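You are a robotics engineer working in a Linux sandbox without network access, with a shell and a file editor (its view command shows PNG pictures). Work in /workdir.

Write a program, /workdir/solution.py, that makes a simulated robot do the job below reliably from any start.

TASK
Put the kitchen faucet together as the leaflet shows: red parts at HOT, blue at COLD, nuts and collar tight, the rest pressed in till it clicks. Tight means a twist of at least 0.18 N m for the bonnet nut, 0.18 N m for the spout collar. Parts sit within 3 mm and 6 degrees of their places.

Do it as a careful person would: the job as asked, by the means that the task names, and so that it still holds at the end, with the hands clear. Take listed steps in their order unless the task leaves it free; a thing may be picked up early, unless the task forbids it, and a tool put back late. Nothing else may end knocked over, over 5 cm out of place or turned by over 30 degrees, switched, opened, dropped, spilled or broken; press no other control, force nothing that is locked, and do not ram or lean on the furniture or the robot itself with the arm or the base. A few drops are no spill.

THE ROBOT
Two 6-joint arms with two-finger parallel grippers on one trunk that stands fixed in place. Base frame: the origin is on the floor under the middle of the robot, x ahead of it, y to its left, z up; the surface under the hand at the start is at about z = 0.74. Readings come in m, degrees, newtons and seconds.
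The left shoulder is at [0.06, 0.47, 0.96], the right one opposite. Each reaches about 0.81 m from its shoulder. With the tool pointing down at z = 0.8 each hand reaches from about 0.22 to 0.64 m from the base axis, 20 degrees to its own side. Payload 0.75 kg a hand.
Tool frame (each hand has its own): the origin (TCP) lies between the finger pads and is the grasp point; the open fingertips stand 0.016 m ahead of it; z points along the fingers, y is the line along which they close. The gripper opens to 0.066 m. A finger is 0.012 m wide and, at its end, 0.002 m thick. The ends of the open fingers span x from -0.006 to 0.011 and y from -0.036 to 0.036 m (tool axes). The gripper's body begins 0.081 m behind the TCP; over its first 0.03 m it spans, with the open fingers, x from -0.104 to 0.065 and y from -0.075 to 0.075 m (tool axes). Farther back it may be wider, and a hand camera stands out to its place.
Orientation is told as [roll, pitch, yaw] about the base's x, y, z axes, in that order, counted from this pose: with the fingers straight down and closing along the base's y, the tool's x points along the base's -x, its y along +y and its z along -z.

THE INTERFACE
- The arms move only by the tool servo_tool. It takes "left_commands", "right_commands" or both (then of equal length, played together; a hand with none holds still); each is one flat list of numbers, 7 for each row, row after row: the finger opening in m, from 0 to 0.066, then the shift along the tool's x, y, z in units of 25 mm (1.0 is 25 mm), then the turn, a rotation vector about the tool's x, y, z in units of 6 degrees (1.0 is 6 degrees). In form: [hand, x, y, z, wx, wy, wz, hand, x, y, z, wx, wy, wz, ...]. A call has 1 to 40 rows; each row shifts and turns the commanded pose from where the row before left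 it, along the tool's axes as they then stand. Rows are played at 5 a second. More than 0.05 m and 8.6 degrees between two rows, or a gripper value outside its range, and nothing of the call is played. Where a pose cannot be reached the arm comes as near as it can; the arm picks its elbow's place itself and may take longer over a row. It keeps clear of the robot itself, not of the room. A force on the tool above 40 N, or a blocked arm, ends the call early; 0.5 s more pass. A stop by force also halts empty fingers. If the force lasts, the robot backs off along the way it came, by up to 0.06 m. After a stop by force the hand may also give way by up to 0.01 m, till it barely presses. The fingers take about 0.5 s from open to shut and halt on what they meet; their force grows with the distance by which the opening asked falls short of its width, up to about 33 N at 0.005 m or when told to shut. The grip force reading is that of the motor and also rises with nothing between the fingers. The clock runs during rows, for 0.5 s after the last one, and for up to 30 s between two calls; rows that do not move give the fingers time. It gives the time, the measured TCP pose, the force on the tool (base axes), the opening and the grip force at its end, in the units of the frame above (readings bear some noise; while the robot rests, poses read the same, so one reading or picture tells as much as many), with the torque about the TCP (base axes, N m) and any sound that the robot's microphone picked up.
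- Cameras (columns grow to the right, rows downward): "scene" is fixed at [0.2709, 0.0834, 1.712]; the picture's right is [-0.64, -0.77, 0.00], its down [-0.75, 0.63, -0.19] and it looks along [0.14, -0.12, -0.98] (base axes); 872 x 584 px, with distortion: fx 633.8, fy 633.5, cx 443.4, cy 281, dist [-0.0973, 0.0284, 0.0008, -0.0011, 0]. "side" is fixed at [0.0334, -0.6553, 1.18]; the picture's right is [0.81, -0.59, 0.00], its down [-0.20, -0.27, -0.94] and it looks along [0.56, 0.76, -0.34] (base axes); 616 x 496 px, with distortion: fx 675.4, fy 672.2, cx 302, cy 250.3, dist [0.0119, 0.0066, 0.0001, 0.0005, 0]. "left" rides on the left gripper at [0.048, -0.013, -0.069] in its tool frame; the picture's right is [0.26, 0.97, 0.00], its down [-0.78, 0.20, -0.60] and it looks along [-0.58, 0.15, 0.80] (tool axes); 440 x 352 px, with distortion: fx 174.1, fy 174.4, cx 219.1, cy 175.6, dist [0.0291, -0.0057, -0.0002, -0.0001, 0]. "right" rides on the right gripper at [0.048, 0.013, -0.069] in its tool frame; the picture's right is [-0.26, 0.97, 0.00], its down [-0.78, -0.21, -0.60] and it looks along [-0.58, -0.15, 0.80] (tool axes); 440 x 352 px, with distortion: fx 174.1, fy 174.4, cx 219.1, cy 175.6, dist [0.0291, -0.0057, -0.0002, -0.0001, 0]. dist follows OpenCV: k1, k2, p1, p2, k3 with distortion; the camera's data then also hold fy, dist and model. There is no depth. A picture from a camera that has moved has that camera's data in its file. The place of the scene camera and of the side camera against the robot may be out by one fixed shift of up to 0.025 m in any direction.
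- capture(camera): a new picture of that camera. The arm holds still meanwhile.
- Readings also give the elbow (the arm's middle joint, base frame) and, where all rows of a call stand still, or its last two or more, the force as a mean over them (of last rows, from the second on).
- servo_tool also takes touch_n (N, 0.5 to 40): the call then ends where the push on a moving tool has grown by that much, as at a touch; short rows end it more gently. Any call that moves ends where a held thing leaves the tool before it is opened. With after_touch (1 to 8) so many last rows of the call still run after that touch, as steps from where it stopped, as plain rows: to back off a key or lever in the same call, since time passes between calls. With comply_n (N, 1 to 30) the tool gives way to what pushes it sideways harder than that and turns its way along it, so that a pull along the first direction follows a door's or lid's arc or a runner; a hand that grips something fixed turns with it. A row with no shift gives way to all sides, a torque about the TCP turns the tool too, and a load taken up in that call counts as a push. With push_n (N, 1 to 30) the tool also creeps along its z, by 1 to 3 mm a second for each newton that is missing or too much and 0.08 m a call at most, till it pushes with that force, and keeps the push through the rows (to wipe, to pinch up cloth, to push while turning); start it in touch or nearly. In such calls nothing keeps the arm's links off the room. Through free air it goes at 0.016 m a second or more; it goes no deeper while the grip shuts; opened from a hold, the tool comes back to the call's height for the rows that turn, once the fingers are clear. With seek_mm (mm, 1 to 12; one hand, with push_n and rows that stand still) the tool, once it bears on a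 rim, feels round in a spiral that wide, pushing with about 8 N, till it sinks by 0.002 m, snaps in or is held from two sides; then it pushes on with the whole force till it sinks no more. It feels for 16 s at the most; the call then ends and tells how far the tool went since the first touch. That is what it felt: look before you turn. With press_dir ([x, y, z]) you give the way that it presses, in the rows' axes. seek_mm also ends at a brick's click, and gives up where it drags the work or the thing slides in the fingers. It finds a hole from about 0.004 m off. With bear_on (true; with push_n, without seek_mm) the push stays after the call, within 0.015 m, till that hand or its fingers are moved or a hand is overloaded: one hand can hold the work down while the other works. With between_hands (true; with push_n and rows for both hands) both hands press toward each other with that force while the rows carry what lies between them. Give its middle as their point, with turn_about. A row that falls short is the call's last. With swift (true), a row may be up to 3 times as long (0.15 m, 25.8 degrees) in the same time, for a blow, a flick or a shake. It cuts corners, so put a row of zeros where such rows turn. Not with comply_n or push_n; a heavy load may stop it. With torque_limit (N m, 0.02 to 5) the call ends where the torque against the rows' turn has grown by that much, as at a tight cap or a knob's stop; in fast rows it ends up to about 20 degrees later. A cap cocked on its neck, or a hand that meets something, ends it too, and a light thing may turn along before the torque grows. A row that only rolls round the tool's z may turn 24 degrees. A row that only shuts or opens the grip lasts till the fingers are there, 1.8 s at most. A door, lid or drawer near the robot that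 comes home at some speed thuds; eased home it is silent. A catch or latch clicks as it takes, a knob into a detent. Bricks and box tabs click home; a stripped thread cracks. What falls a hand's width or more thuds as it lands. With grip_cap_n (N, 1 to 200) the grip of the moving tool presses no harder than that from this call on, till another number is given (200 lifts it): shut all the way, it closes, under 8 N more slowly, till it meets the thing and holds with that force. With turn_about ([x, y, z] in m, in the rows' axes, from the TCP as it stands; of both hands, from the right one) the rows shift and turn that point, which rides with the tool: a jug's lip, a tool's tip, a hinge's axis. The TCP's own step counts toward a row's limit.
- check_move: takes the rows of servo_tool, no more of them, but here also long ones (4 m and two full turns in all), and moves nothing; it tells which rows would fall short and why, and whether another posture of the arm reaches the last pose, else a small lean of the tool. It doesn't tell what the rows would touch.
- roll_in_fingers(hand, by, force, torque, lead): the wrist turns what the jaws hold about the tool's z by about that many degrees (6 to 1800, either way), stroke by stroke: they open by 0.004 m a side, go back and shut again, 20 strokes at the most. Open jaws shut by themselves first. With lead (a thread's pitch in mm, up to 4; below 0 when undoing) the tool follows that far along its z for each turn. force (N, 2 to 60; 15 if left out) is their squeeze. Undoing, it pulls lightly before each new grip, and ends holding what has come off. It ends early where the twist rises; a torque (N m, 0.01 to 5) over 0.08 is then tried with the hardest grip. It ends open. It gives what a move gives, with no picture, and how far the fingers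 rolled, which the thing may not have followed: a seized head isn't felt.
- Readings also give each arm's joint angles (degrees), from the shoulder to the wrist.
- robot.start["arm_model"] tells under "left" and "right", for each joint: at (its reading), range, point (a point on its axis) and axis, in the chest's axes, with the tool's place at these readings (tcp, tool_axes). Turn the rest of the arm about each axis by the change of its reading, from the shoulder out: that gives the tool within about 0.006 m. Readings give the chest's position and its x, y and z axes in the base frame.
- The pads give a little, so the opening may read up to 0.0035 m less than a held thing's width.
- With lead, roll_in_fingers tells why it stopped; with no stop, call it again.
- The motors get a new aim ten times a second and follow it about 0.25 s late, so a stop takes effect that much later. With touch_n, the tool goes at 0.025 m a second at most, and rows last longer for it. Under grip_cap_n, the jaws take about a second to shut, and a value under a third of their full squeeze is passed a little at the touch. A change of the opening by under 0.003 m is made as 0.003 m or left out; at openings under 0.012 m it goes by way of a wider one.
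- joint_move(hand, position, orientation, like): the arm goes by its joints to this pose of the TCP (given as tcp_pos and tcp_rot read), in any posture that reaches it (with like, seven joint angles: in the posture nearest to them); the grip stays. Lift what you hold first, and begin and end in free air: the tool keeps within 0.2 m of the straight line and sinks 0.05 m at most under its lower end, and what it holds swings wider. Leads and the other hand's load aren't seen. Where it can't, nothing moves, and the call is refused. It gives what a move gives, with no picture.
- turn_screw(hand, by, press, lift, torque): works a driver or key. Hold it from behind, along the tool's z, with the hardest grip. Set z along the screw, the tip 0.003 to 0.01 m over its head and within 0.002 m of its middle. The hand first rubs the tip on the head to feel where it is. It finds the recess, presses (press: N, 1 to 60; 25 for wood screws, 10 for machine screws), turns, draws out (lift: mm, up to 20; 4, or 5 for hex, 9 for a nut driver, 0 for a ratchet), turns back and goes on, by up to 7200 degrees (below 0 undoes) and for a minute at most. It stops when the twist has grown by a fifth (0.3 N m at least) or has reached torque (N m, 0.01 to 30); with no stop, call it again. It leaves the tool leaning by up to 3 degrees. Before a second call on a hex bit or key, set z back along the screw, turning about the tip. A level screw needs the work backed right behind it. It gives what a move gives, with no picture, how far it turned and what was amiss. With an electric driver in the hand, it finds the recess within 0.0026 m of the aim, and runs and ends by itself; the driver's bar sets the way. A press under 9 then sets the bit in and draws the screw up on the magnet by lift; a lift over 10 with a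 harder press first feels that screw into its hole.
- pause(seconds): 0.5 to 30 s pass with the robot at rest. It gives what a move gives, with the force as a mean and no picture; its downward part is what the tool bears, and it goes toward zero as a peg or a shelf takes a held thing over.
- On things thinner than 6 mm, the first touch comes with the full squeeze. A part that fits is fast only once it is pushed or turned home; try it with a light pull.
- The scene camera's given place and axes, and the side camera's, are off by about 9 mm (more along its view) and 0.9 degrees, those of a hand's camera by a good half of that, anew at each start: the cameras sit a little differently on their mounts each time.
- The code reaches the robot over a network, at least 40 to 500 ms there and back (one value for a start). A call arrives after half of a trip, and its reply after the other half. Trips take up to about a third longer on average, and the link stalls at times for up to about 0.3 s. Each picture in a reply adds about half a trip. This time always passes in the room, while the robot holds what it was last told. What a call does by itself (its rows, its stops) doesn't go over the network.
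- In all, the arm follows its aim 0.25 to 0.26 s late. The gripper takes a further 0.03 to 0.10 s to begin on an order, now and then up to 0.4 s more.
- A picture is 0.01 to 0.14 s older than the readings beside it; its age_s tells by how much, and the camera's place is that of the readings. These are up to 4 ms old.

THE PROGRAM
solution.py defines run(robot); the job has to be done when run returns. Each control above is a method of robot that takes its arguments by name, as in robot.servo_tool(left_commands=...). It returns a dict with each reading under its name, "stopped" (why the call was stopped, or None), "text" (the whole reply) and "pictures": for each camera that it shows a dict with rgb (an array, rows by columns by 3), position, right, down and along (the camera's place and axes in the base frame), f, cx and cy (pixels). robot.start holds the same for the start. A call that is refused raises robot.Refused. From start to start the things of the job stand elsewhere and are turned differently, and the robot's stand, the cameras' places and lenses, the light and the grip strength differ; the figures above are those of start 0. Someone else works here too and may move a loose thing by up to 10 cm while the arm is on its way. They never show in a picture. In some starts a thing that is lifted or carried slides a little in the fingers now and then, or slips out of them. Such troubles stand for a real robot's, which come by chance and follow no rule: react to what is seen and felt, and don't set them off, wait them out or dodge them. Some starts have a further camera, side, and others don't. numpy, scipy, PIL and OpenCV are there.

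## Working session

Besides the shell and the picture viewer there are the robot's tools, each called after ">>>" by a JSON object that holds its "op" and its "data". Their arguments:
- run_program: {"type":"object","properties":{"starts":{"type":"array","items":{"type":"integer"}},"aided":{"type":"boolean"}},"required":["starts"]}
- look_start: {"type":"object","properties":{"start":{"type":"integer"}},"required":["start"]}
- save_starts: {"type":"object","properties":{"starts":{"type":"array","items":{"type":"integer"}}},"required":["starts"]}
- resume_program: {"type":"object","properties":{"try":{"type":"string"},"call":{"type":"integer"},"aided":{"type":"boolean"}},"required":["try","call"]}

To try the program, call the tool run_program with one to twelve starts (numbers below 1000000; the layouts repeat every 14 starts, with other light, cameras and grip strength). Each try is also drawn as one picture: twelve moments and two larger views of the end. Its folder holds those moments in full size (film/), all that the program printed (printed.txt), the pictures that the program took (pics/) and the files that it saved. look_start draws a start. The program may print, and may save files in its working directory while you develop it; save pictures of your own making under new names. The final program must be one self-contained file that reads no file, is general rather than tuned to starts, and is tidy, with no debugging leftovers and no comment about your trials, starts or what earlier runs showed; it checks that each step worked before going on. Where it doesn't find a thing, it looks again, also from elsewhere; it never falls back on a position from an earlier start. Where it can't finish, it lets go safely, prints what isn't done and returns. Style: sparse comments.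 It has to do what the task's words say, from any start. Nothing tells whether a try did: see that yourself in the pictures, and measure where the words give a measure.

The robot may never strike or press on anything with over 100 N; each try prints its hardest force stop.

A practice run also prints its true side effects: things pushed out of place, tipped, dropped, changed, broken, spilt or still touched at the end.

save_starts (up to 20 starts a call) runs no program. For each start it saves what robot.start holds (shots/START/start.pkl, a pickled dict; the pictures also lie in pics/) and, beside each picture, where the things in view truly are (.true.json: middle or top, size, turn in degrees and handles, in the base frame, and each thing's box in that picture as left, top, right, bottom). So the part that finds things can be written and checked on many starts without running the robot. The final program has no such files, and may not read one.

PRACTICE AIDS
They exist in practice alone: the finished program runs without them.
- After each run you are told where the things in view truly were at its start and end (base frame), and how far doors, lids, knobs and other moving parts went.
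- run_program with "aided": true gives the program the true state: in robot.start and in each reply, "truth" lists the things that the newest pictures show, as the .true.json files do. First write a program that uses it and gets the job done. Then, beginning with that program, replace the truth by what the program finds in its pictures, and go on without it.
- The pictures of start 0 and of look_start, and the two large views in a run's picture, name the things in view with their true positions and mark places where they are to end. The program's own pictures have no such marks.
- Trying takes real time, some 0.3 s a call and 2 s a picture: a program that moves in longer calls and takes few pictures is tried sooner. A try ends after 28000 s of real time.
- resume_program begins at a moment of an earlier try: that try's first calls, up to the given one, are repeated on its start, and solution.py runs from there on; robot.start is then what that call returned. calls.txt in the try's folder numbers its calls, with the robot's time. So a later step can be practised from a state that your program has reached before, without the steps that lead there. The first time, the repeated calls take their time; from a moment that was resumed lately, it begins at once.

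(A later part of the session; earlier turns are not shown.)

```bash
cd /workdir && cat src/c_models.py src/d_arm.py
```

```text
# ---------------------------------------------------------------- shapes

TABLE, SLAB, DECK, PORT_TOP = .74, .7908, .8098, .835
BENCH, SHELF = ((-.27, -.35), (.12, .34)), np.array([.03, .36])
HOT, MIDDLE, COLD = (np.array([0, y, 0.]) for y in (.1016, 0, -.1016))
PORTS = [(HOT, 13.95 * MM, 10.13 * MM), (MIDDLE, 15.45 * MM, 12.2 * MM), (COLD, 13.95 * MM, 10.13 * MM)]


def rectangle(x0, x1, y0, y1, z):
    corners = np.array([(x0, y0, z), (x1, y0, z), (x1, y1, z), (x0, y1, z)])
    for a, b in zip(corners, np.roll(corners, 1, 0)):
        yield a, b, (a + b) / 2 - corners.mean(0)


def faucet_body(eye):
    pieces = []
    for a, b, out in rectangle(-.0643, .0643, -.159, .159, SLAB):
        drop = .02 * UP * ((eye - a) @ out > 0)
        pieces.append(segment(a - drop, b - drop, out / 20 - drop, GREY, 5 * MM))
    for s, kind in ((1, RED), (-1, BLUE)):
        pieces += [segment(*side, kind, 2.5 * MM) for side in rectangle(-.05875, -.03673, s * .0766, s * .1266, SLAB)]
    for centre, outer, bore in PORTS:
        top = centre + PORT_TOP * UP
        rim = ring(top, outer, BRASS)
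        rim[3][rim[2] @ (eye - top) > outer] = ANY
        pieces += [rim, ring(top, bore, ANY)] + flanks(centre, outer, DECK + .003, PORT_TOP - .002, eye, BRASS)
    edges = joined(pieces)
    hidden = behind_box(edges[0], eye, (-.031, -.135, SLAB), (.031, .135, DECK + MM))
    for centre, outer, _ in PORTS:
        hidden |= behind_cylinder(edges[0], eye, centre, outer - .4 * MM, SLAB, PORT_TOP - .4 * MM)
    return [e[~hidden] for e in edges]


def finger_section(width, side, back):
    """Corners of a finger's cross-section, so many mm behind its tip."""
    front, rear = 8.33 + .2 * back, -1.5 - .359 * back
    inner, outer = (side * (width / 2 / MM + y) for y in (.101 * back, 1.71 + .448 * back))
    return np.c_[[front, front, rear, rear], [inner, outer, outer, inner], np.full(4, 15.8 - back)] * MM


def fingers(width):
    def model(eye):
        pieces = []
        for side in (1, -1):
            tip, near, far = (finger_section(width, side, back) for back in (0, 22, 45))
            faces = side * np.cross(near - tip, np.roll(tip, -1, 0) - tip)
            faces /= norm(faces, axis=1)[:, None]
            seen = ((eye - tip) * faces).sum(1) > 0
            for i in range(4):
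                if seen[i] != seen[i - 1]:
                    pieces.append(segment(tip[i], (near if i in (1, 2) else far)[i], faces[i] + faces[i - 1], DARK, 1.5 * MM))
                if seen[i]:
                    pieces.append(segment(tip[i], tip[(i + 1) % 4], UP, DARK))
        return joined(pieces)
    return model


def gripper_hulls(width):
    for side in (1, -1):
        yield np.r_[finger_section(width, side, 0), finger_section(width, side, 72)]
        yield np.array([(x, side * (width / 2 + y), z) for x in (-.03, .021)
                        for y, z in ((.008, -.036), (.026, -.036), (.036, -.05), (.036, -.075), (.01, -.075))])
    yield np.array(list(itertools.product((-.1, .0), (-.075, .075), (-.069, -.072))))


def grid(low, high, step):
    return np.array(list(itertools.product(*(np.linspace(a, b, int((b - a) / step) + 2) for a, b in zip(low, high)))))


GRIPPER_BODY = np.concatenate([grid(*box) for box in (
    ((-30, -76, -105), (26, 76, -80), 14), ((-116, -26, -137), (-60, 26, -96), 14), ((-60, -16, -135), (-30, 16, -105), 17),
    ((26, -27, -92), (66, 27, -62), 14), ((-35, -35, -230), (35, 35, -105), 24))]) * MM


def gripper_points(width):
    blades = [finger_section(width, side, back) for side in (1, -1) for back in (0, 4, 9, 15, 22, 30, 40, 50)]
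    knuckle = grid((-.03, width / 2 + .008, -.075), (.021, width / 2 + .032, -.042), .018)
    return np.concatenate([GRIPPER_BODY, knuckle, knuckle * [1, -1, 1], *blades, *((b + np.roll(b, 1, 0)) / 2 for b in blades)])


def outside(excess):
    """Signed distance from a box, given how far a point exceeds it along each axis."""
    return norm(np.maximum(excess, 0), axis=-1) + np.minimum(excess.max(-1), 0)


def box_distance(P, low, high):
    return outside(np.maximum(np.array(low) - P, P - high))


def cylinder_distance(P, r, z0, z1):
    return outside(np.c_[norm(P[:, :2], axis=1) - r, np.maximum(z0 - P[:, 2], P[:, 2] - z1)])


NEAR, ROUND, FAR = 1, 0, -1


class Part:
    """A round part, in mm from its foot: solids (radius, from, to), rims (radius, height, kind, side)
    and walls (radius, from, to, kind)."""

    period = 0.

    def __init__(self, name, solids, rims, walls=()):
        self.name, self.solids = name, np.array(solids) * MM
        self.rims = [(r * MM, z * MM, kind, side) for r, z, kind, side in rims]
        self.walls = [(r * MM, z0 * MM, z1 * MM, kind) for r, z0, z1, kind in walls]
        self.radius, _, self.height = self.solids.max(0)
        self.points = np.concatenate(self.hulls())

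    def pieces(self, eye):
        for r, z, kind, side in self.rims:
            rim = ring(z * UP, r, kind, 16 + 2 * int(r / MM))
            yield [e[side * (rim[2] @ eye - r) >= 0] for e in rim]
        for r, z0, z1, kind in self.walls:
            yield from flanks(np.zeros(3), r, z0, z1, eye, kind)

    def hides(self, P, eye):
        return np.any([behind_cylinder(P, eye, np.zeros(3), r - .5 * MM, z0, z1 - 1.5 * MM) for r, z0, z1 in self.solids], 0)

    def hulls(self):
        return [np.r_[ring(z0 * UP, r, 0, 12)[0], ring(z1 * UP, r, 0, 12)[0]] for r, z0, z1 in self.solids]

    def distance(self, P):
        return np.min([cylinder_distance(P, *solid) for solid in self.solids], 0)

    def __call__(self, eye):
        edges = joined(self.pieces(eye))
        seen = ~self.hides(edges[0], eye)
        return [e[seen] for e in edges]


class Handle(Part):
    period = np.pi / 2
    balls = [23.7 * MM * heading(a) + 22 * MM * UP for a in np.arange(4) * np.pi / 2]

    def pieces(self, eye):
        yield from super().pieces(eye)
        for ball in self.balls:
            out = ball * [1, 1, 0] / norm(ball[:2])
            across = np.cross(out, eye - ball) / norm(np.cross(out, eye - ball))
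            for side in (across, -across):
                yield segment(ball - .012 * out + .0028 * side, ball - .005 * out + .0028 * side, side, GREY, 1.5 * MM)
            along = np.cross(eye - ball, across) / norm(eye - ball)
            a = np.radians(np.arange(-120, 121, 24))[:, None]
            rim = np.cos(a) * along + np.sin(a) * across
            yield ball + .0048 * rim, np.cos(a) * across - np.sin(a) * along, rim, np.full(len(a), GREY)

    def hulls(self):
        cube = np.array(list(itertools.product((-.005, .005), repeat=3)))
        return super().hulls() + [np.r_[ball + cube, ball * [0, 0, 1] + cube] for ball in self.balls]

    def distance(self, P):
        return np.minimum(super().distance(P), cylinder_distance(P, .029, .017, .027))


class Spout(Part):
    """The gooseneck, with its outlet toward -x."""

    period, tube, bend, shoulder, outlet = 2 * np.pi, 8.9 * MM, .055, .153, np.array([-.11, 0, 0])

    def __init__(self, name, lowest):
        a = np.linspace(0, np.pi, 50)[:, None]
        rise = np.arange(lowest, self.shoulder, .003)[:, None]
        self.line = np.r_[rise * UP, self.bend * (np.cos(a) - 1) * [1, 0, 0] + (self.shoulder + self.bend * np.sin(a)) * UP,
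                          self.outlet + np.arange(.15, .14, -.003)[:, None] * UP]
        super().__init__(name, [(8.9, 0, 217)], [])

    def pieces(self, eye):
        along = np.gradient(self.line, axis=0)
        along /= norm(along, axis=1)[:, None]
        toward = eye - self.line
        toward -= along * (toward * along).sum(1)[:, None]
        far = norm(toward, axis=1)[:, None]
        k = np.minimum(self.tube / far, .9)
        for side in (1, -1):
            out = (side * np.cross(along, toward) * np.sqrt(1 - k * k) + k * toward) / far
            yield self.line + self.tube * out, along, out, np.full(len(out), ANY)
        yield from flanks(self.outlet, .0108, .122, .138, eye, ANY)

    def hides(self, P, eye):
        return np.zeros(len(P), bool)

    def hulls(self):
        line = np.r_[np.zeros((1, 3)), self.line[::5], [self.outlet + .13 * UP]]
        ball = np.r_[np.eye(3), -np.eye(3)] * .011
        return [np.r_[a + ball, b + ball] for a, b in zip(line, line[1:])]

    def distance(self, P):
        x, z = P[:, 0] + self.bend, P[:, 2] - self.shoulder
        legs = np.minimum(np.hypot(x - self.bend, np.maximum(-P[:, 2], 0)), np.hypot(x + self.bend, np.maximum(.128 - P[:, 2], 0)))
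        return np.hypot(np.where(z > 0, np.hypot(x, z) - self.bend, legs), P[:, 1]) - .011


class Board:
    """A wooden block that parts come in."""

    period = 2 * np.pi

    def __init__(self, name, low, high):
        self.name, self.low, self.high = name, np.array(low) * MM, np.array(high) * MM

    def distance(self, P):
        return box_distance(P, self.low, self.high)

    def __call__(self, eye):
        return joined(segment(*side, ANY, 5 * MM) for side in rectangle(*np.c_[self.low, self.high][:2].ravel(), self.high[2]))


def cartridge(name, colour):
    return Part(name, [(10, 0, 25), (12.45, 25, 28), (8.2, 28, 40), (3.9, 40, 56)],
                [(3.25, 56, ANY, ROUND), (8, 38.4, colour, FAR), (8.2, 28, colour, NEAR), (3.9, 40, ANY, NEAR),
                 (12.45, 28, ANY, ROUND), (12.45, 25, ANY, NEAR)],
                [(3.9, 41, 55, ANY), (8.2, 29, 38, colour), (10, 15, 24, ANY)])


def button(name, colour):
    return Part(name, [(3.5, 0, 5), (9.3, 5, 15)], [(9, 14, colour, FAR), (9, 5, colour, NEAR)], [(9.1, 6, 13, colour)])


RED_CARTRIDGE, BLUE_CARTRIDGE = cartridge("red cartridge", RED), cartridge("blue cartridge", BLUE)
RED_BUTTON, BLUE_BUTTON = button("red button", RED), button("blue button", BLUE)
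NUT = Part("bonnet nut", [(17, 16, 18.2), (18.9, 0, 16)],
           [(17, 18.2, ANY, ROUND), (8.55, 16.8, ANY, ROUND), (18.9, 1.2, BRASS, NEAR)], [(18.9, 2, 15, BRASS)])
COLLAR = Part("spout collar", [(18.5, 23, 25.1), (20.4, 0, 23)], [(18.45, 25.1, GREY, ROUND), (9.72, 23.95, ANY, ROUND)])
HANDLE = Handle("cross handle", [(14.5, 0, 6), (11, 6, 32.1)], [(11, 32.1, GREY, ROUND), (4.5, 31.3, ANY, ROUND)])
BUSHING = Part("spout bushing", [(12, 0, 20), (13.6, 20, 29)],
               [(13.5, 29, WHITE, FAR), (13.3, 29, ANY, NEAR), (9.1, 29, DARK, ROUND), (13.6, 20, ANY, NEAR)], [(13.6, 21, 28, ANY)])
SPOUT, HELD_SPOUT = Spout("spout", .05), Spout("spout", .003)
SPOUT_BOARD, CARTRIDGE_BOARD = Board("spout board", (-95, -36, 0), (95, 36, 44)), Board("cartridge board", (-102, -40, 0), (102, 40, 18))

# Each shape, how many there are, and where to look for it, in turn: an area and the height of its foot.
FRONT, LEFT, RIGHT = ((-.27, -.35), (-.04, .34)), ((-.2, .15), (.11, .34)), ((-.14, -.33), (.11, -.14))
STOCK = [(CARTRIDGE_BOARD, 1, [(LEFT, TABLE)]), (SPOUT_BOARD, 1, [(RIGHT, TABLE)]), (SPOUT, 1, [(RIGHT, .742), (BENCH, .742)]),
         (NUT, 2, [(BENCH, TABLE)]), (COLLAR, 1, [(BENCH, TABLE)]), (HANDLE, 2, [(FRONT, TABLE), (BENCH, TABLE)]),
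         *((shape, 1, [(BENCH, z), (BENCH, TABLE)]) for shape, z in (
             (BUSHING, .764), (RED_CARTRIDGE, .744), (BLUE_CARTRIDGE, .744), (RED_BUTTON, .753), (BLUE_BUTTON, .753)))]


# ---------------------------------------------------------------- one arm

class Trouble(Exception):
    """A step went wrong and may be tried again."""


class Lost(Trouble):
    """A thing isn't where it was taken to be."""


JOINTS = [0, 1, 3, 4, 5, 6]
OPEN = .066
PLATFORM = .15, .82  # front and top of the robot's own stand
PAD = np.array([.0034, 0, .011])  # the middle of the grip, in the tool's frame
SAG = np.array([0, 1.19, .57, 0, .05, 0]) * DEG
FRICTION = np.array([.25, .7, .38, .12, .08, .29]) * DEG
STIFFNESS = np.array([43, 262, 222, 75, 38, 10.4])
CALIBRATION_PRIOR = 1 / np.r_[.04, .04, .003, [2.5 * DEG] * 6, [6 * MM] * 3, [.5 * DEG] * 3] ** 2
VIEW_NOISE = spread(.35, .12)


class Arm:
    """Moves one arm in the faucet's frame, calibrated by what its camera sees."""

    def __init__(self, robot, side):
        self.robot, self.side, self.sign = robot, side, 1 if side == "left" else -1
        start, model = robot.start, robot.start["arm_model"][side]
        chest = pose(start["chest position"], nearest_rotation(start["chest axes"]))
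        self.zero = np.radians(model["at"])[JOINTS]
        self.limits = np.radians(model["range"])[JOINTS] + np.array([4, -4]) * DEG
        self.points = apply(chest, np.array(model["point"])[JOINTS])
        axes = np.array(model["axis"])[JOINTS] @ chest[:3, :3].T
        self.axes = axes / norm(axes, axis=1)[:, None]
        self.rest = chest @ pose(model["tcp"], nearest_rotation(model["tool_axes"]))
        self.base, self.errors, self.sightings = pose([-.5, 0, 0]), np.zeros(15), []
        self.cov, self.fix = np.diag(1 / CALIBRATION_PRIOR), np.eye(4)
        self.sounds = []
        self.read(start)
        self.mount = inv(self.chain(self.q)[0]) @ Picture(start["pictures"][side]).T
        self.finger_fit = self.thing = self.held = self.gripped = None
        self.opening, self.sag, self.drift, self.rub = OPEN, SAG.copy(), np.zeros(6), np.zeros(6)
        self.aim, self.load = self.q - SAG, np.zeros(3)

    # Kinematics

    def chain(self, q):
        """Tool pose and Jacobian in the base frame, as the motors reckon them."""
        T, points, axes = np.eye(4), [], []
        for point, axis, turn in zip(self.points, self.axes, q - self.zero):
            points.append(apply(T, point))
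            axes.append(T[:3, :3] @ axis)
            R = expm(axis * turn)
            T = T @ pose(point - R @ point, R)
        T, axes = T @ self.rest, np.array(axes)
        return T, np.r_[np.cross(axes, T[:3, 3] - np.array(points)).T, axes.T]

    def forward(self, q):
        """True tool pose and Jacobian in the faucet's frame."""
        T, J = self.chain(q + self.errors[3:9])
        B = self.fix @ pose(self.errors[:3]) @ self.base
        return B @ T, np.kron(np.eye(2), B[:3, :3]) @ J

    @property
    def tool(self):
        return self.forward(self.q)[0]

    @property
    def eye(self):
        return self.mount @ twist(self.errors[9:])

    def azimuth(self, p):
        d = p - apply(pose(self.errors[:3]) @ self.base, self.points[1])
        return np.arctan2(d[1], d[0])

    def allows(self, q):
        inside = ((q > self.limits[:, 0]) & (q < self.limits[:, 1])).all()
        easy = q[2] > 21 * DEG and q[4] > 12 * DEG and abs(q[3]) < 80 * DEG
        return inside and easy and outside(apply(self.chain(q)[0], GRIPPER_BODY)[:, ::2] - PLATFORM).min() > .042

    def inverse(self, goal, seed=None):
        """Joint angles for a tool pose, or None if it's out of easy reach."""
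        q = seed
        if seed is None:
            q = np.array([0, 25, 75, 0, 70, 0]) * DEG
            q[0] = self.azimuth(self.forward(q)[0][:3, 3]) - self.azimuth(goal[:3, 3])
            turn = self.forward(q)[0][:3, :3].T @ goal[:3, 1]
            q[5] = np.arctan2(turn[0], turn[1])
        for _ in range(25):
            T, J = self.forward(q)
            e = np.r_[goal[:3, 3] - T[:3, 3], logm(goal[:3, :3] @ T[:3, :3].T)]
            if abs(e).max() < 2e-5:
                q = wrap(q)
                return q if self.allows(q) else None
            step = solve(J.T @ J + 1e-6 * np.eye(6), J.T @ e)
            q = q + step / max(1, abs(step).max() / .4)
        return None

    # Motion

    def read(self, reply):
        get = lambda name: np.array(reply[f"{self.side}_{name}"], float)
        q = np.radians(get("joint angles"))[JOINTS]
        T, J = self.chain(q)
        R = Rotation.from_euler("xyz", get("tcp_rot"), degrees=True).as_matrix() @ DOWNWARD
        e, w = np.r_[get("tcp_pos") - T[:3, 3], logm(R @ T[:3, :3].T)], np.repeat([100., 1.], 3)
        self.q = q + solve(J.T * w @ J + np.eye(6), J.T * w @ e)
        self.width, self.squeeze = float(get("width")), float(get("gripper_force"))
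        self.force = self.base[:3, :3] @ get("mean force" if f"{self.side}_mean force" in reply else "force")
        self.torque = self.base[:3, :3] @ get("wrist_torque")
        self.reply = reply
        if reply.get("heard"):
            self.sounds.append(str(reply["heard"]))

    def heft(self, q):
        """Scales sag and friction, which at the shoulder grow with the reach."""
        lever = apply(self.chain(q)[0], [0, 0, -.13]) - self.points[1]
        return np.array([1, norm(lever[:2]) / .5, 1, 1, 1, 1])

    def play(self, aims, opening=None, rest=1, **options):
        """Sends joint aims as rows of the tool's steps."""
        self.opening = self.opening if opening is None else float(np.clip(opening, 0, OPEN))
        rows, before = [], self.chain(self.aim)[0]
        for aim in [*aims, *[aims[-1] if len(aims) else self.aim] * rest]:
            after = self.chain(aim)[0]
            step = untwist(inv(before) @ after)
            n = int(max(norm(step[:3]) / .049, norm(step[3:]) / (8.4 * DEG))) + 1
            for i in range(n):
                shift = expm(-step[3:] * i / n) @ step[:3] / n
                rows.append(([self.opening, *(shift / .025), *(step[3:] / n / (6 * DEG))], aim))
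            before = after
        for i in range(0, len(rows), 40):
            numbers = [round(float(x), 6) for row, _ in rows[i:i + 40] for x in row]
            reply = self.robot.servo_tool(**{self.side + "_commands": numbers}, **options)
            self.read(reply)
            self.aim = rows[i:i + 40][-1][1]
            if reply["stopped"] or any("out of reach" in key for key in reply):
                self.forget()
                raise Trouble(reply["stopped"] or f"the {self.side} hand fell short")

    def forget(self):
        """Takes the command to lie where the arm would rest by itself."""
        self.drift, self.rub, self.load = np.zeros(6), np.zeros(6), np.zeros(3)
        self.aim = self.q - self.sag * self.heft(self.q)

    def jump(self, q):
        """Goes to joint angles through free air, which also pins down the command."""
        self.sag, self.drift, self.rub = SAG.copy(), np.zeros(6), np.zeros(6)
        self.aim = q - SAG * self.heft(q)
        T = self.chain(self.aim)[0]
        angles = Rotation.from_matrix(T[:3, :3] @ DOWNWARD).as_euler("xyz", degrees=True)
        self.read(self.robot.joint_move(hand=self.side, position=T[:3, 3].tolist(), orientation=angles.tolist(),
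                                        like=np.insert(np.degrees(self.aim), 2, 0).tolist()))

    def follow(self, path, load=None, tip=PAD, **options):
        """Runs through joint angles, leading each joint by its sag and friction.

        In contact, the load is the force that a point of the tool is to end up exerting."""
        aims, last, before = [], self.q, self.load
        self.load = np.zeros(3) + (0 if load is None else load)
        path = list(path) + [path[-1]] * (int(norm(self.load - before) / 4) + 1 - len(path))
        for i, q in enumerate(path):
            self.rub = np.clip(self.rub + (q - last) / (.04 * DEG), -1, 1)
            self.drift = self.drift * np.exp(-abs(q - last) / (3 * DEG))
            lead, heft = np.zeros(6), self.heft(q)
            if load is not None:
                T, J = self.forward(q)
                force = before + (self.load - before) * (i + 1) / len(path)
                lead = (adjoint(pose(-T[:3, :3] @ tip)) @ J)[:3].T @ force / STIFFNESS
                self.rub = np.where(abs(q - last) < .5 * DEG, np.clip(self.rub + lead / (.1 * DEG), -1, 1), self.rub)
            aims.append(q + (FRICTION * self.rub - self.sag) * heft - self.drift + lead)
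            last = q
        self.play(aims, **options)
        if load is None:
            error = np.clip(self.q - self.aim + (FRICTION * self.rub - self.sag) * heft, -DEG, DEG)
            self.sag, self.drift = np.clip(self.sag + .2 * error / heft, SAG - .5 * DEG, SAG + .5 * DEG), .8 * error

    def route(self, goal, pace=.035, start=None):
        """Joint angles along a straight line to a tool pose, eased at both ends."""
        start = self.q if start is None else start
        end, here = self.inverse(goal), self.forward(start)[0]
        if end is None:
            raise Trouble(f"the {self.side} hand can't reach {goal[:3, 3].round(3)}")
        n = int(1.5 * max(norm(goal[:3, 3] - here[:3, 3]) / pace, abs(end - start).max() / (8 * DEG))) + 1
        path = []
        for s in np.arange(1, n + 1) / n:
            s = s * s * (3 - 2 * s)
            guess = start + s * (end - start)
            q = self.inverse(pose(here[:3, 3] + s * (goal[:3, 3] - here[:3, 3]), self.forward(guess)[0][:3, :3]), guess)
            path.append(guess if q is None else q)
        return path

    def move(self, goal, pace=.035, **options):
        self.follow(self.route(goal, pace), **options)

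    def miss(self, goal, tip=PAD):
        """How far a point of the tool, and the tool's turn, fall short of a pose."""
        T = self.tool
        return np.r_[apply(goal, tip) - apply(T, tip), logm(goal[:3, :3] @ T[:3, :3].T)]

    def settle(self, goal, tip=PAD, within=.7 * MM, tries=4):
        """Creeps up on a pose, mostly with the big joints, which take finer steps."""
        weight = 1 / np.array([.2 * MM, .2 * MM, .6 * MM, .5 * DEG, .5 * DEG, DEG]) ** 2
        for _ in range(tries):
            e = self.miss(goal, tip)
            if norm(e[:2]) < within and abs(e[2]) < 2 * within and norm(e[3:]) < DEG:
                return True
            T, J = self.forward(self.q)
            J = adjoint(pose(-T[:3, :3] @ tip)) @ J
            cost = 1 / (np.array([1, 1, 1, .5, .5, .7]) * DEG) ** 2
            for _ in range(2):
                step = solve(J.T * weight @ J + np.diag(cost), J.T * weight @ e)
                idle = abs(step) < np.array([.04, .07, .05, .3, .3, .4]) * DEG
                cost[idle] = 1e12
            self.follow([self.q + step * ~idle], rest=1)
        return False

    def grip(self, opening, **options):
        self.play([], opening, rest=3, **options)

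    def fold(self):
        """Draws the hand in toward its shoulder, where it can swing freely."""
        azimuth = self.azimuth(self.tool[:3, 3])
        shoulder = apply(self.base, self.points[1]) * [1, 1, 0]
        self.jump(self.inverse(hand_pose(shoulder + .255 * heading(azimuth) + 1.04 * UP, azimuth)))

    # Sight

    def look(self):
        pic = Picture(self.robot.capture(camera=self.side)["pictures"][self.side])
        pic.T = self.tool @ self.eye
        for hull in gripper_hulls(self.width):
            pic.cover(apply(inv(self.eye), hull))
        return pic

    def find_fingers(self):
        """Places the camera against the open fingers."""
        pic = self.look()
        pic.free[:] = 1
        moves = lattice(span(.014, .002), span(.014, .002), span(.018, .002), [0])
        fit = search([(pic, self.mount)], fingers(self.width), np.eye(4), spread(4, .5), moves, 4, 1.5, (6, 4, 3, 2, 1.5, 1.5))
        if fit.quality < .7:
            return False
        eye = inv(fit.T) @ self.mount
        self.finger_fit = eye, inv(inv(adjoint(eye).T @ fit.info @ adjoint(eye) + np.eye(6)) + spread(.2, .15))
        self.calibrate()
        return True

    def camera_jacobian(self, q):
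        T, J = self.forward(q)
        back = adjoint(inv(self.eye)) @ np.kron(np.eye(2), T[:3, :3].T)
        return T @ self.eye, np.c_[back[:, :3], back @ J, np.eye(6)]

    def calibrate(self):
        """Solves for the base's shift, the joints' offsets and the camera's mounting."""
        self.fix = np.eye(4)
        for _ in range(3):
            terms = []
            for q, seen, weight in self.sightings:
                camera, J = self.camera_jacobian(q)
                terms.append((untwist(inv(seen) @ camera), J, weight))
            if self.finger_fit:
                terms.append((untwist(inv(self.finger_fit[0]) @ self.eye), np.eye(15)[9:], self.finger_fit[1]))
            step = np.zeros(15)
            for robust in (0, .1, .1, .1):
                A, b = np.diag(CALIBRATION_PRIOR), CALIBRATION_PRIOR * self.errors
                for e, J, W in terms:
                    left = e + J @ step
                    JW = J.T @ W / (1 + robust * left @ W @ left)
                    A, b = A + JW @ J, b + JW @ e
                step = -solve(A, b)
            self.errors, self.cov = self.errors + step, inv(A)
            if abs(step).max() < 5e-4:
                break

    def register(self, pic, model=faucet_body):
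        """Refines the calibration, and the picture's pose, by the faucet in it."""
        J = adjoint(pic.T) @ self.camera_jacobian(self.q)[1]
        cov = J @ self.cov @ J.T + 4 * adjoint(pic.T) @ VIEW_NOISE @ adjoint(pic.T).T
        near = adjoint(pose(-SLAB * UP))[:3]
        doubt = np.sqrt(np.diag(near @ cov @ near.T).max())
        if doubt > 3 * MM:
            wide = span(min(3 * doubt, .12), .004)
            moves = lattice(wide, wide, [0], span(12 * DEG, 2 * DEG))
            fit = search([(pic, pic.T)], model, np.eye(4), 2 * cov, moves, 5, 1.5, (9, 6, 4, 3, 2, 1.5, 1.5))
        else:
            fit = Fit([(pic, pic.T)], model, np.eye(4), 2 * cov)
        if fit.quality < .5 or fit.support < 40:
            return False
        seen = inv(fit.T) @ pic.T
        weight = inv(inv(adjoint(seen).T @ fit.info @ adjoint(seen) + np.eye(6)) + VIEW_NOISE)
        self.sightings.append((self.q, seen, weight))
        self.calibrate()
        camera = self.tool @ self.eye
        pic.T = camera @ twist(VIEW_NOISE @ weight @ untwist(inv(camera) @ seen))
        self.fix = pic.T @ inv(camera)
        return True
```

```bash
cd /workdir && cat src/e_room.py
```

```text
# ---------------------------------------------------------------- the work area

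class Thing:
    def __init__(self, shape, T):
        self.shape, self.T, self.seated, self.fitted = shape, T, False, False

    @property
    def p(self):
        return self.T[:3, 3]

    @property
    def yaw(self):
        return np.arctan2(self.T[1, 0] - self.T[0, 1], self.T[0, 0] + self.T[1, 1])

    def on(self, port):
        return norm((self.p - port)[:2]) < .008 and self.p[2] > SLAB


class Room:
    """What stands where, in the faucet's frame."""

    def __init__(self):
        self.things = []

    def faucet(self, eye):
        """The edges of the faucet as far as it's built."""
        fitted = [(t.shape, t.T, apply(inv(t.T), eye)) for t in self.things if t.fitted and t.shape is not SPOUT]
        edges = joined([faucet_body(eye)] + [placed(T, shape(near)) for shape, T, near in fitted])
        seen = np.ones(len(edges[0]), bool)
        for shape, T, near in fitted:
            seen &= ~shape.hides(apply(inv(T), edges[0]), near)
        return [e[seen] for e in edges]

    def top(self, port):
        """The height of what's built on a port."""
        return max([PORT_TOP] + [t.p[2] + t.shape.height for t in self.things if t.fitted and t.on(port)])

    def gaps(self, P, skip=()):
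        """The distance of each point from the furniture, the faucet and the things."""
        leaflet = np.c_[.11 + .4 * (P[:, 2] - TABLE) - P[:, 0], abs(P[:, 1] - .07) - .26, P[:, 2] - 1.02]
        gaps = [outside(leaflet), outside(SHELF - P[:, :2]), box_distance(P, (-.0643, -.159, 0), (.0643, .159, SLAB)),
                box_distance(P, (-.031, -.135, 0), (.031, .135, DECK))]
        gaps = np.min(gaps + [cylinder_distance(P - centre, outer, 0, PORT_TOP) for centre, outer, _ in PORTS], 0)
        for thing in self.things:
            near = norm(P - thing.p, axis=1) < (.3 if thing.shape.period > np.pi else .13)
            if thing not in skip and near.any():
                gaps[near] = np.minimum(gaps[near], thing.shape.distance(apply(inv(thing.T), P[near])))
        return gaps

    def gap(self, P, skip=()):
        return min(P[:, 2].min() - TABLE, self.gaps(P, skip).min())

    def travel(self, arm, goal, opening=None, margin=.025):
        """Takes a hand to a pose by a way that keeps clear of everything."""
        body = gripper_points(max(arm.width, opening or 0))
        if arm.thing:
            body = np.r_[body, apply(arm.held, arm.thing.shape.points)]
        gap = lambda T: self.gap(apply(T, body), [arm.thing])
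        ends, best = [(T[:3, 3], gap(T)) for T in (arm.tool, goal)], (-np.inf, None)
        if arm.inverse(goal) is None:
            raise Trouble(f"the {arm.side} hand can't reach {goal[:3, 3].round(3)}")
        for stops in self.detours(arm, goal):
            if any(arm.inverse(stop) is None for stop in stops):
                continue
            path, slack = [arm.q], np.inf
            for stop in stops + [goal]:
                path += arm.route(stop, start=path[-1])
            for a, b in zip(path, path[1:]):
                for T in (arm.forward((a + b) / 2)[0], arm.forward(b)[0]):
                    slack = min(slack, gap(T) - min(margin, *(g + .15 * norm(T[:3, 3] - p) for p, g in ends)))
                if slack < best[0]:
                    break
            best = max(best, (slack, path[1:]), key=lambda b: b[0])
            if slack > -.002:
                break
        if best[0] < -.015:
            raise Trouble(f"no free way for the {arm.side} hand to {goal[:3, 3].round(3)}")
        arm.follow(best[1], opening=opening)

    @staticmethod
    def detours(arm, goal):
        """Lists of stops on the way to a pose, the shorter ones first."""
        def over(T, z, back):
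            stop = pose(-back * heading(arm.azimuth(T[:3, 3])) + max(0, z - T[2, 3]) * UP) @ T
            return [stop] if norm(stop - T) > .005 else []

        here, ways = arm.tool, [[]]
        for z, back in itertools.product(np.arange(.86, 1.15, .04), (0, .05, .1)):
            hub = hand_pose([-.21, arm.sign * .12, z], -arm.sign * 10 * DEG)
            ways += [over(here, z, back) + via + over(goal, z, back) for via in ([], [hub])]
        length = lambda way: norm(np.diff([T[:3, 3] for T in [here, *way, goal]], axis=0), axis=1).sum() + .02 * len(way)
        return sorted(ways, key=length)

    def strain(self, arm, T, opening, skip=()):
        """How awkward and how cramped a pose of a hand is."""
        q = arm.inverse(T) if T[2, 2] < -.4 else None
        if q is None:
            return np.inf
        gap = self.gap(apply(T, gripper_points(opening)) + 5 * MM * UP, skip)
        terms = [max(0, 66 * DEG - q[2]) / (15 * DEG), q[3] / (60 * DEG), q[5] / (100 * DEG),
                 np.arccos(-T[2, 2]) / (40 * DEG), max(0, .012 - gap) / .004]
        return norm(terms) ** 2 if gap > -.002 else np.inf

    def take_stock(self, pics):
        """Finds the loose things anew in pictures."""
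        self.things = [t for t in self.things if t.seated]
        for shape, count, places in STOCK:
            yaws = {0: [0], np.pi / 2: np.arange(6) * 15 * DEG, 2 * np.pi: span(36 * DEG, 6 * DEG)}[shape.period]
            missing = lambda: sum(t.shape is shape for t in self.things) < count
            for area, z in places:
                fits = [fit_upright([pic for pic in pics if norm(pic.T[:3, 3] - T[:3, 3]) < .45], shape, T)
                        for T in (scan(pics, shape, *area, z, yaws, count + 4) if missing() else [])]
                for fit in sorted(fits, key=lambda f: -f.quality * f.support / (f.support + 20)):
                    if missing() and fit.quality > .38 and not self.taken(shape, fit.T):
                        self.things.append(Thing(shape, fit.T))

    def taken(self, shape, T, skip=None):
        """Tells whether another part stands in that place."""
        return isinstance(shape, Part) and any(t is not skip and isinstance(t.shape, Part) and norm((t.p - T[:3, 3])[:2]) < .02 for t in self.things)


def fit_upright(pics, shape, T):
    return Fit([(pic, pic.T) for pic in pics], shape, T, spread([3, 3, .3], [1 if shape is SPOUT else .3] * 2 + [8 if shape.period else .01]))
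```

```bash
cd /workdir && cat src/f_job.py
```

```text
# ---------------------------------------------------------------- the job

class Recipe:
    """How a part is taken and fitted, in mm: the grip's height over its foot, the fingers' opening and the widths that they
    may close to; the foot's height over the port where it enters, where it comes to rest and where it's home."""

    def __init__(self, grip, opening, widths, mouth, rest, home, finish, leans=(0, 10, 20, 28, 35, 42)):
        self.grip, self.opening, self.mouth, self.rest, self.home = np.array([grip, opening, mouth, rest, home]) * MM
        self.widths, self.finish, self.leans = np.array(widths) * MM, finish, np.array(leans) * DEG

    def holds(self, width):
        return self.widths[0] < width < self.widths[1]

    def grasp(self, azimuth, lean):
        """The tool's pose in the part's frame."""
        return hand_pose(self.grip * UP, azimuth, lean) @ pose(-PAD)


RECIPES = {
    BUSHING: Recipe(27, 42, (22.5, 28), 0, -17, -20, "push"),
    **dict.fromkeys((RED_CARTRIDGE, BLUE_CARTRIDGE), Recipe(36, 38, (12, 17.5), 0, -24, -25, "push")),
    COLLAR: Recipe(16, 56, (35, 42), 9, -5.5, -10.3, "screw"),
    NUT: Recipe(11, 54, (32, 38.5), 3, -5, -10, "screw"),
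    SPOUT: Recipe(85, 45, (14.5, 19), 15, -23, -26, "click", (45, 50, 55)),
    HANDLE: Recipe(25, 42, (19, 30), 31, 17, 14.7, "click"),
    **dict.fromkeys((RED_BUTTON, BLUE_BUTTON), Recipe(12.5, 34, (14, 19), 47, 46, 42.3, "click"))}
STEPS = [(BUSHING, MIDDLE), (RED_CARTRIDGE, HOT), (BLUE_CARTRIDGE, COLD), (COLLAR, MIDDLE), (NUT, HOT), (NUT, COLD),
         (SPOUT, MIDDLE), (HANDLE, HOT), (HANDLE, COLD), (RED_BUTTON, HOT), (BLUE_BUTTON, COLD)]
# The left hand's x, y, z, azimuth and lean; the right hand's are their mirror images.
VIEWS = [(-.13, .11, 1.04, -15, 5), (-.06, .2, 1.03, -90, 0), (-.08, .14, 1.03, 50, 0), (-.21, .17, .94, -10, 0),
         (-.19, .05, .92, -80, 0), (-.17, .04, .93, 30, 0), (-.06, .07, .93, -40, 10), (0, .03, .92, -50, 30)]
PARK, WATCH = (-.25, .3, 1.02, 0, 0), (-.21, .08, 1.08, -20, 15)
ROUND_ABOUT = np.arange(-180, 180, 15) * DEG
TIGHT, PITCH = .3, .005 / (1050 * DEG)


def stance(arm, x, y, z, azimuth, lean):
    return hand_pose([x, arm.sign * y, z], arm.sign * azimuth * DEG, lean * DEG)


def standing(arm, foot, yaw):
    """The tool's pose that stands the held part upright."""
    return upright(foot, yaw) @ inv(arm.held)


class Job:
    def __init__(self, robot):
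        self.arms, self.room, self.done = [Arm(robot, side) for side in ("left", "right")], Room(), 0
        self.arm = None

    def begin(self):
        for arm in self.arms:
            arm.fold()
            arm.jump(arm.inverse(stance(arm, *PARK)))
        self.survey()

    def build(self, shape, port):
        for _ in range(6):
            try:
                thing = next((t for t in self.room.things if t.shape is shape and t.seated and t.on(port)), None)
                if not thing:
                    self.arm = next((arm for arm in self.arms if arm.thing), None) or self.fetch(shape, port)
                    self.insert(self.arm, port)
                    thing = self.release(self.arm, port)
                return self.finish(thing, port)
            except Trouble as trouble:
                print(f"{shape.name}: {trouble}")
                self.recover(trouble)
        raise Trouble(f"gave up on the {shape.name}")

    def recover(self, trouble):
        lost = isinstance(trouble, Lost)
        for arm in self.arms:
            if arm.thing and arm.width < .003:
                arm.thing, lost = None, True
            if arm.thing:
                self.withdraw(arm)
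            elif self.room.gap(apply(arm.tool, gripper_points(arm.width))) < .01:
                arm.grip(max(arm.opening, arm.width + .012))
                self.withdraw(arm)
        if lost:
            self.survey()

    def withdraw(self, arm, by=.035):
        arm.move(pose(by * UP) @ arm.tool, .008, load=0)

    def park(self, arm):
        if norm(arm.miss(stance(arm, *PARK))[:3]) > .04:
            self.room.travel(arm, stance(arm, *PARK))

    def other(self, arm):
        return self.arms[arm is self.arms[0]]

    def travel(self, arm, goal, opening=None):
        self.park(self.other(arm))
        self.room.travel(arm, goal, opening)

    # Looking

    def look(self, arm):
        pic = arm.look()
        arm.register(pic, self.room.faucet)
        return pic

    def survey(self):
        """Calibrates both arms on the faucet and finds the loose things."""
        pics = []
        for arm in self.arms:
            for view in VIEWS:
                if self.room.strain(arm, stance(arm, *view), OPEN + .03) > 5:
                    continue
                self.travel(arm, stance(arm, *view), OPEN)
                if not arm.finger_fit:
                    arm.find_fingers()
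                pic = arm.look()
                if arm.register(pic, self.room.faucet) or len(arm.sightings) > 3:
                    pics.append(pic)
        self.room.take_stock(pics)

    def locate(self, arm, thing, wide=False):
        """Looks at a loose thing from close by. Tells how far it is from where it was thought to be."""
        pic, shape, before = self.look(arm), thing.shape, thing.p
        fits = [fit_upright([pic], shape, thing.T)]
        if wide:
            yaws = thing.yaw + span(min(shape.period / 2, 45 * DEG), 11 * DEG)
            fits += [fit_upright([pic], shape, T) for T in scan([pic], shape, thing.p[:2] - .03, thing.p[:2] + .03, thing.p[2], yaws, 3)]
        fit = max(fits, key=lambda f: f.quality * f.support * (1.15 if f is fits[0] else not self.room.taken(shape, f.T, thing)))
        if fit.quality < .3:
            raise Lost(f"the {shape.name} isn't in its place")
        thing.T = fit.T
        return norm(thing.p - before)

    def inspect(self, arm, watcher=None):
        """Measures how the part sits in the fingers, and where the faucet is."""
        shape, pic = arm.thing.shape, arm.look()
        behind = copy.deepcopy(pic)
        for hull in shape.hulls():
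            behind.cover(apply(inv(arm.eye) @ arm.held, hull), 5)
        arm.register(behind, self.room.faucet)
        views = [(pic, arm.eye)]
        if watcher:
            far = self.look(watcher)
            views.append((far, inv(arm.tool) @ far.T))
        pads = inv(arm.gripped) @ pose(PAD, expm([np.pi / 2, 0, 0]))
        cov = lambda deg: adjoint(pads) @ spread([1.5, 1.5, .3], [.6, .6, deg]) @ adjoint(pads).T + spread(.01, [.01, .01, 2])
        model = HELD_SPOUT if shape is SPOUT else shape
        swivels = pads @ lattice(*[span(.006, .002)] * 2, [0], span(20 * DEG, 4 * DEG) if shape.height > .016 else [0]) @ inv(pads)
        slides = (swivels[:, None] @ lattice([0], [0], -np.arange(0, min(shape.height - RECIPES[shape].grip, .08), .004), [0])).reshape(-1, 4, 4)
        fit, slid = Fit(views, model, arm.gripped, cov(.7)), search(views, model, arm.gripped, cov(3 if shape.height > .016 else 1), slides, 5)
        if slid.quality * slid.support > 1.25 * fit.quality * fit.support + 3:
            fit, arm.gripped = slid, slid.T
        arm.held = fit.T
        return fit

    def check(self, arm, thing, port):
        """Tells how far over its home a part is seen to sit on a port."""
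        pic, recipe = self.look(arm), RECIPES[thing.shape]
        home = upright(port + (PORT_TOP + recipe.home) * UP, thing.yaw)
        rises = lattice([0], [0], np.arange(-.002, recipe.mouth - recipe.home, .001), [0])
        fit = search([(pic, pic.T)], thing.shape, home, spread([.4, .4, 3], [.5, .5, 4 if thing.shape.period else .01]), rises)
        thing.T = fit.T
        return fit.T[2, 3] - home[2, 3], fit.quality

    # Planning

    def berth(self, arm, shape, grasp, foot, free=False):
        """The strain and the yaw of the easiest way to set a part down."""
        yaws = np.arange(0, 2 * np.pi, shape.period) if shape.period and not free else ROUND_ABOUT
        options = [(np.inf, 0.)]
        for yaw in yaws:
            T = upright(foot, yaw) @ grasp
            if -T[:2, 0] @ heading(arm.azimuth(foot))[:2] > 0:
                options.append((max(self.room.strain(arm, pose(z * UP) @ T, RECIPES[shape].opening, [arm.thing]) for z in (0, .05)), yaw))
        return min(options)

    def grasps(self, arm, thing):
        """The strain and the pose of the easiest grasp at each lean."""
        recipe, found = RECIPES[thing.shape], []
        azimuths = {HANDLE: np.arange(1, 8, 2) * np.pi / 4, SPOUT: np.array([75, 90]) * DEG}.get(thing.shape, ROUND_ABOUT)
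        for lean in recipe.leans:
            options = []
            for azimuth in azimuths:
                grasp = recipe.grasp(azimuth, lean)
                T = thing.T @ grasp
                if -T[:2, 0] @ heading(arm.azimuth(thing.p))[:2] > -.3:
                    options.append((self.room.strain(arm, T, recipe.opening, [thing]), grasp))
            found += sorted(options, key=lambda o: o[0])[:1]
        return [option for option in found if option[0] < np.inf]

    def plan(self, thing, foot, arms, free=False):
        """The strain, the arm and the grasp with which a thing is best taken to a place."""
        options = [(np.inf, None, None)]
        for arm in arms:
            options += [(strain + self.berth(arm, thing.shape, grasp, foot, free)[0], arm, grasp) for strain, grasp in self.grasps(arm, thing)]
        return min(options, key=lambda o: o[0])

    def clearings(self, thing):
        """Free places on the table between the arms, the best first."""
        spots = grid((-.22, -.12, TABLE), (-.1, .12, TABLE), .015)[::2]
        room = np.min([self.room.gaps(spots + z * UP, [thing]) for z in (.01, .03)], 0)
        return spots[np.argsort(norm(spots[:, :2] - [-.17, 0], axis=1) / 8 - np.minimum(room, .06))]

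    # Handling

    def fetch(self, shape, port):
        """Gets a part into a hand that can fit it, by way of the table if that hand can't reach it."""
        home = port + (PORT_TOP + RECIPES[shape].home) * UP
        for _ in range(5):
            loose = [t for t in self.room.things if t.shape is shape and not t.seated]
            if not loose:
                raise Lost(f"no {shape.name} in sight")
            thing = max(loose, key=lambda t: t.on(port) + t.p[1] * port[1])
            strain, arm, grasp = self.plan(thing, home, self.arms)
            detour = self.relay(thing, home) if strain > 4 and shape is not SPOUT else None
            if detour and detour[0] < strain:
                _, arm, grasp, spot = detour
                if self.pick(arm, thing, grasp):
                    self.set_down(arm, spot)
            elif strain == np.inf:
                raise Lost(f"the {shape.name} is out of reach")
            elif self.pick(arm, thing, grasp):
                return arm
        raise Trouble(f"couldn't get hold of the {shape.name}")

    def relay(self, thing, home):
        """A plan to stand a thing where it's easier to take."""
        options, T = [], thing.T
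        for spot in self.clearings(thing)[:9:3]:
            first, arm, grasp = self.plan(thing, spot, self.arms, True)
            if first < np.inf:
                thing.T = upright(spot, self.berth(arm, thing.shape, grasp, spot, True)[1])
                options.append((first + self.plan(thing, home, self.arms)[0] + 2, arm, grasp, spot))
                thing.T = T
                if options[-1][0] < 7:
                    break
        return min(options, key=lambda o: o[0], default=None)

    def pick(self, arm, thing, grasp):
        """Takes a thing, unless it turns out to stand elsewhere."""
        shape, recipe = thing.shape, RECIPES[thing.shape]
        goal = lambda back=0.: thing.T @ grasp @ pose(-back * UP)
        self.travel(arm, goal(min(shape.height - recipe.grip + .026, .05) / -grasp[2, 2]), recipe.opening)
        if self.locate(arm, thing, True) > .008:
            return False
        for back, pace in ((.016, .012), (0, .006)):
            arm.move(goal(back), pace)
            arm.settle(goal(back), within=(.8 if back == 0 else 2) * MM)
            self.locate(arm, thing)
        arm.settle(goal(), within=MM, tries=2)
        arm.grip(0, grip_cap_n=200)
        if not recipe.holds(arm.width):
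            self.let_go(arm, recipe)
            return False
        arm.thing, arm.held = thing, inv(arm.tool) @ thing.T
        arm.held[1, 3] -= apply(arm.held, recipe.grip * UP)[1]
        arm.gripped = arm.held
        edge = np.clip(thing.p[:2], (-.0643, -.159), (.0643, .159))
        away, reach = np.r_[thing.p[:2] - edge, 0], .035 if shape is HANDLE else shape.radius + .004
        if thing.p[2] < TABLE + 2 * MM and 0 < norm(away) < reach:
            arm.move(pose(away * (reach / norm(away) - 1) + 2 * MM * UP) @ arm.tool, .006, load=0)
        start = arm.tool
        for lift in (.02, .04, .062)[:3 if shape is SPOUT else 2]:
            arm.move(pose(lift * UP) @ start, .008, load=0)
        self.inspect(arm)
        if shape is SPOUT and (arm.tool @ arm.held)[2, 3] < thing.p[2] + .035:
            arm.move(pose((thing.p[2] - (arm.tool @ arm.held)[2, 3]) * UP) @ arm.tool, .008, load=0)
            self.let_go(arm, recipe)
            return False
        return True

    def let_go(self, arm, recipe):
        arm.grip(recipe.opening)
        arm.thing = None
        arm.move(arm.tool @ pose(-.03 * UP), .008, load=0)

    def set_down(self, arm, spot):
        strain, yaw = self.berth(arm, arm.thing.shape, inv(arm.held), spot, True)
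        at = lambda z: standing(arm, spot + z * UP, yaw)
        self.travel(arm, at(.03))
        self.inspect(arm)
        for z in (.008, .002):
            arm.move(at(z), .006)
            arm.settle(at(z), arm.held[:3, 3])
        arm.move(at(-.002), .002, load=0)
        self.release(arm)

    def release(self, arm, port=None):
        thing, thing.T = arm.thing, arm.tool @ arm.held
        thing.T = upright(np.r_[thing.p[:2], TABLE] if port is None else port + thing.p[2] * UP, thing.yaw)
        thing.seated = port is not None
        self.let_go(arm, RECIPES[thing.shape])
        return thing

    def finish(self, thing, port):
        recipe = RECIPES[thing.shape]
        if recipe.finish == "screw":
            self.screw(thing, port)
        rise, quality = self.check(self.arm, thing, port)
        thing.T = upright(port + (PORT_TOP + recipe.home) * UP, thing.yaw)
        thing.fitted = True

    def insert(self, arm, port):
        """Lowers the held part onto a port and presses it home."""
        shape, recipe = arm.thing.shape, RECIPES[arm.thing.shape]
        strain, yaw = self.berth(arm, shape, inv(arm.held), port + (PORT_TOP + recipe.home) * UP)
        if strain == np.inf:
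            self.set_down(arm, self.clearings(arm.thing)[0])
            raise Trouble(f"the {shape.name} sits askew in the fingers")
        shift = np.zeros(3)
        at = lambda z: standing(arm, port + shift + (PORT_TOP + z) * UP, yaw)
        level = lambda: (arm.tool @ arm.held)[2, 3] - PORT_TOP
        push = lambda z, force: arm.move(at(z), .004, load=-force * UP, tip=arm.held[:3, 3])
        self.travel(arm, at(self.room.top(port) - PORT_TOP + .018))
        watcher = self.other(arm) if shape is SPOUT else None
        if watcher:
            self.room.travel(watcher, stance(watcher, *WATCH), OPEN)
        for attempt in range(8):
            shift = 1.5 * MM * heading(2.2 * attempt) * (attempt > 1)
            self.align(arm, at, recipe.mouth + (.005 if watcher else .003), watcher)
            push(max(recipe.mouth - .005, recipe.rest - .001), 0)
            entered = lambda: level() < recipe.mouth - .0035 or recipe.mouth - recipe.rest < .003
            for force in (3, 6, 10):
                if not entered() and (force < 10 or level() < recipe.mouth - MM):
                    push(level(), force)
            if entered():
                push(recipe.rest, 0)
                if watcher:
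                    self.align(arm, at, recipe.rest, watcher)
                if self.press(arm, recipe, push, level):
                    return
                if attempt and level() < recipe.rest + MM:
                    self.release(arm, port).seated = False
                    raise Trouble(f"the {shape.name} isn't home")
            push(level(), 0)
            push(recipe.mouth + .006, 0)
        raise Trouble(f"the {shape.name} won't go in")

    def align(self, arm, at, z, watcher):
        for i in range(5):
            self.inspect(arm, watcher)
            miss = arm.miss(at(z), arm.held[:3, 3])
            if i and norm(miss[:2]) < .7 * MM and abs(miss[2]) < 2 * MM and norm(miss[3:]) < 1.5 * DEG:
                return
            if norm(miss[:3]) > 4 * MM:
                arm.move(at(z), .005)
            arm.settle(at(z), arm.held[:3, 3], .5 * MM)

    def press(self, arm, recipe, push, level):
        arm.sounds.clear()
        for force in [4] if recipe.finish == "screw" else range(4, 33, 4):
            push(min(level(), recipe.rest), force)
            if arm.sounds or recipe.finish == "push" and force > 14 and level() < recipe.home + MM:
                break
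        depth = level()
        push(depth, 0)
        return bool(arm.sounds) if recipe.finish == "click" else depth < (recipe.rest if recipe.finish == "screw" else recipe.home) + .003

    def strokes(self, thing, port):
        """The arm, the lean and the azimuths for the longest easy stroke round a port."""
        recipe, options = RECIPES[thing.shape], []
        home = pose(port + (PORT_TOP + recipe.home) * UP)
        for arm, lean in itertools.product(self.arms, recipe.leans):
            azimuths = arm.azimuth(port) + np.arange(60, -61, -10) * DEG
            strains = np.array([self.room.strain(arm, home @ recipe.grasp(a, lean), recipe.opening, [thing]) for a in azimuths])
            options += [(strains[i:j + 1].max() + 20 / (j - i), arm, lean, azimuths[i:j + 1:2])
                        for i, j in itertools.combinations(range(len(azimuths)), 2) if (j - i) % 2 == 0]
        strain, *best = min(options, key=lambda o: o[0])
        if strain == np.inf:
            raise Trouble(f"no room to turn the {thing.shape.name}")
        return best

    def screw(self, thing, port):
        """Turns a nut down stroke by stroke, till it has twice held out against the grip."""
        recipe = RECIPES[thing.shape]
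        arm, lean, azimuths = self.strokes(thing, port)
        at = lambda azimuth: pose(thing.p) @ recipe.grasp(azimuth, lean)
        arc = lambda a, b: [q for q in (arm.inverse(at(x)) for x in np.linspace(a, b, 2 + int(abs(b - a) / (7.5 * DEG)))[1:]) if q is not None]
        self.arm, turned, tight, twists = arm, 0., 0, []
        thing.T = upright(port + np.clip(thing.p[2], PORT_TOP + recipe.home, PORT_TOP + recipe.rest) * UP)
        self.travel(arm, at(azimuths[0]) @ pose(-.03 * UP), recipe.opening)
        arm.move(at(azimuths[0]), .01)
        self.look(arm)
        while tight < 2:
            if turned > 2000 * DEG:
                raise Trouble(f"the {thing.shape.name} doesn't get tight")
            arm.settle(at(azimuths[0]), within=1.2 * MM, tries=2)
            arm.grip(0, grip_cap_n=21 if turned < 1300 * DEG else 200)
            if not recipe.holds(arm.width):
                thing.seated = False
                raise Lost(f"the fingers closed to {arm.width / MM:.0f} mm")
            for a, b in zip(azimuths, azimuths[1:]):
                arm.follow(arc(a, b), load=-3 * UP * (turned < 200 * DEG))
                twists.append(arm.torque[2])
                turned, tight = turned + a - b, tight + (twists[-1] > TIGHT + np.clip(np.median(twists), .08, .2))
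                thing.T[2, 3] = max(thing.p[2] - PITCH * (a - b), PORT_TOP + recipe.home)
                if tight == 2:
                    break
            arm.follow(arc(a, b)[-1:], load=0, opening=recipe.opening, rest=3)
            if tight < 2:
                arm.follow(arc(b, azimuths[0]))
        arm.move(arm.tool @ pose(-.03 * UP), .008, load=0)

    def leave(self):
        """Puts down what a hand still holds and takes the hands clear."""
        for arm in self.arms:
            try:
                if arm.thing:
                    self.set_down(arm, self.clearings(arm.thing)[0])
                self.park(arm)
            except Trouble as trouble:
                print(trouble)


def run(robot):
    job = Job(robot)
    try:
        job.begin()
        for step in STEPS:
            job.build(*step)
            job.done += 1
    except (Trouble, robot.Refused) as trouble:
        print(trouble)
    job.leave()
    left = [shape.name for shape, _ in STEPS[job.done:]]
    print("Not fitted: " + ", ".join(left) if left else "The faucet is together.")
```

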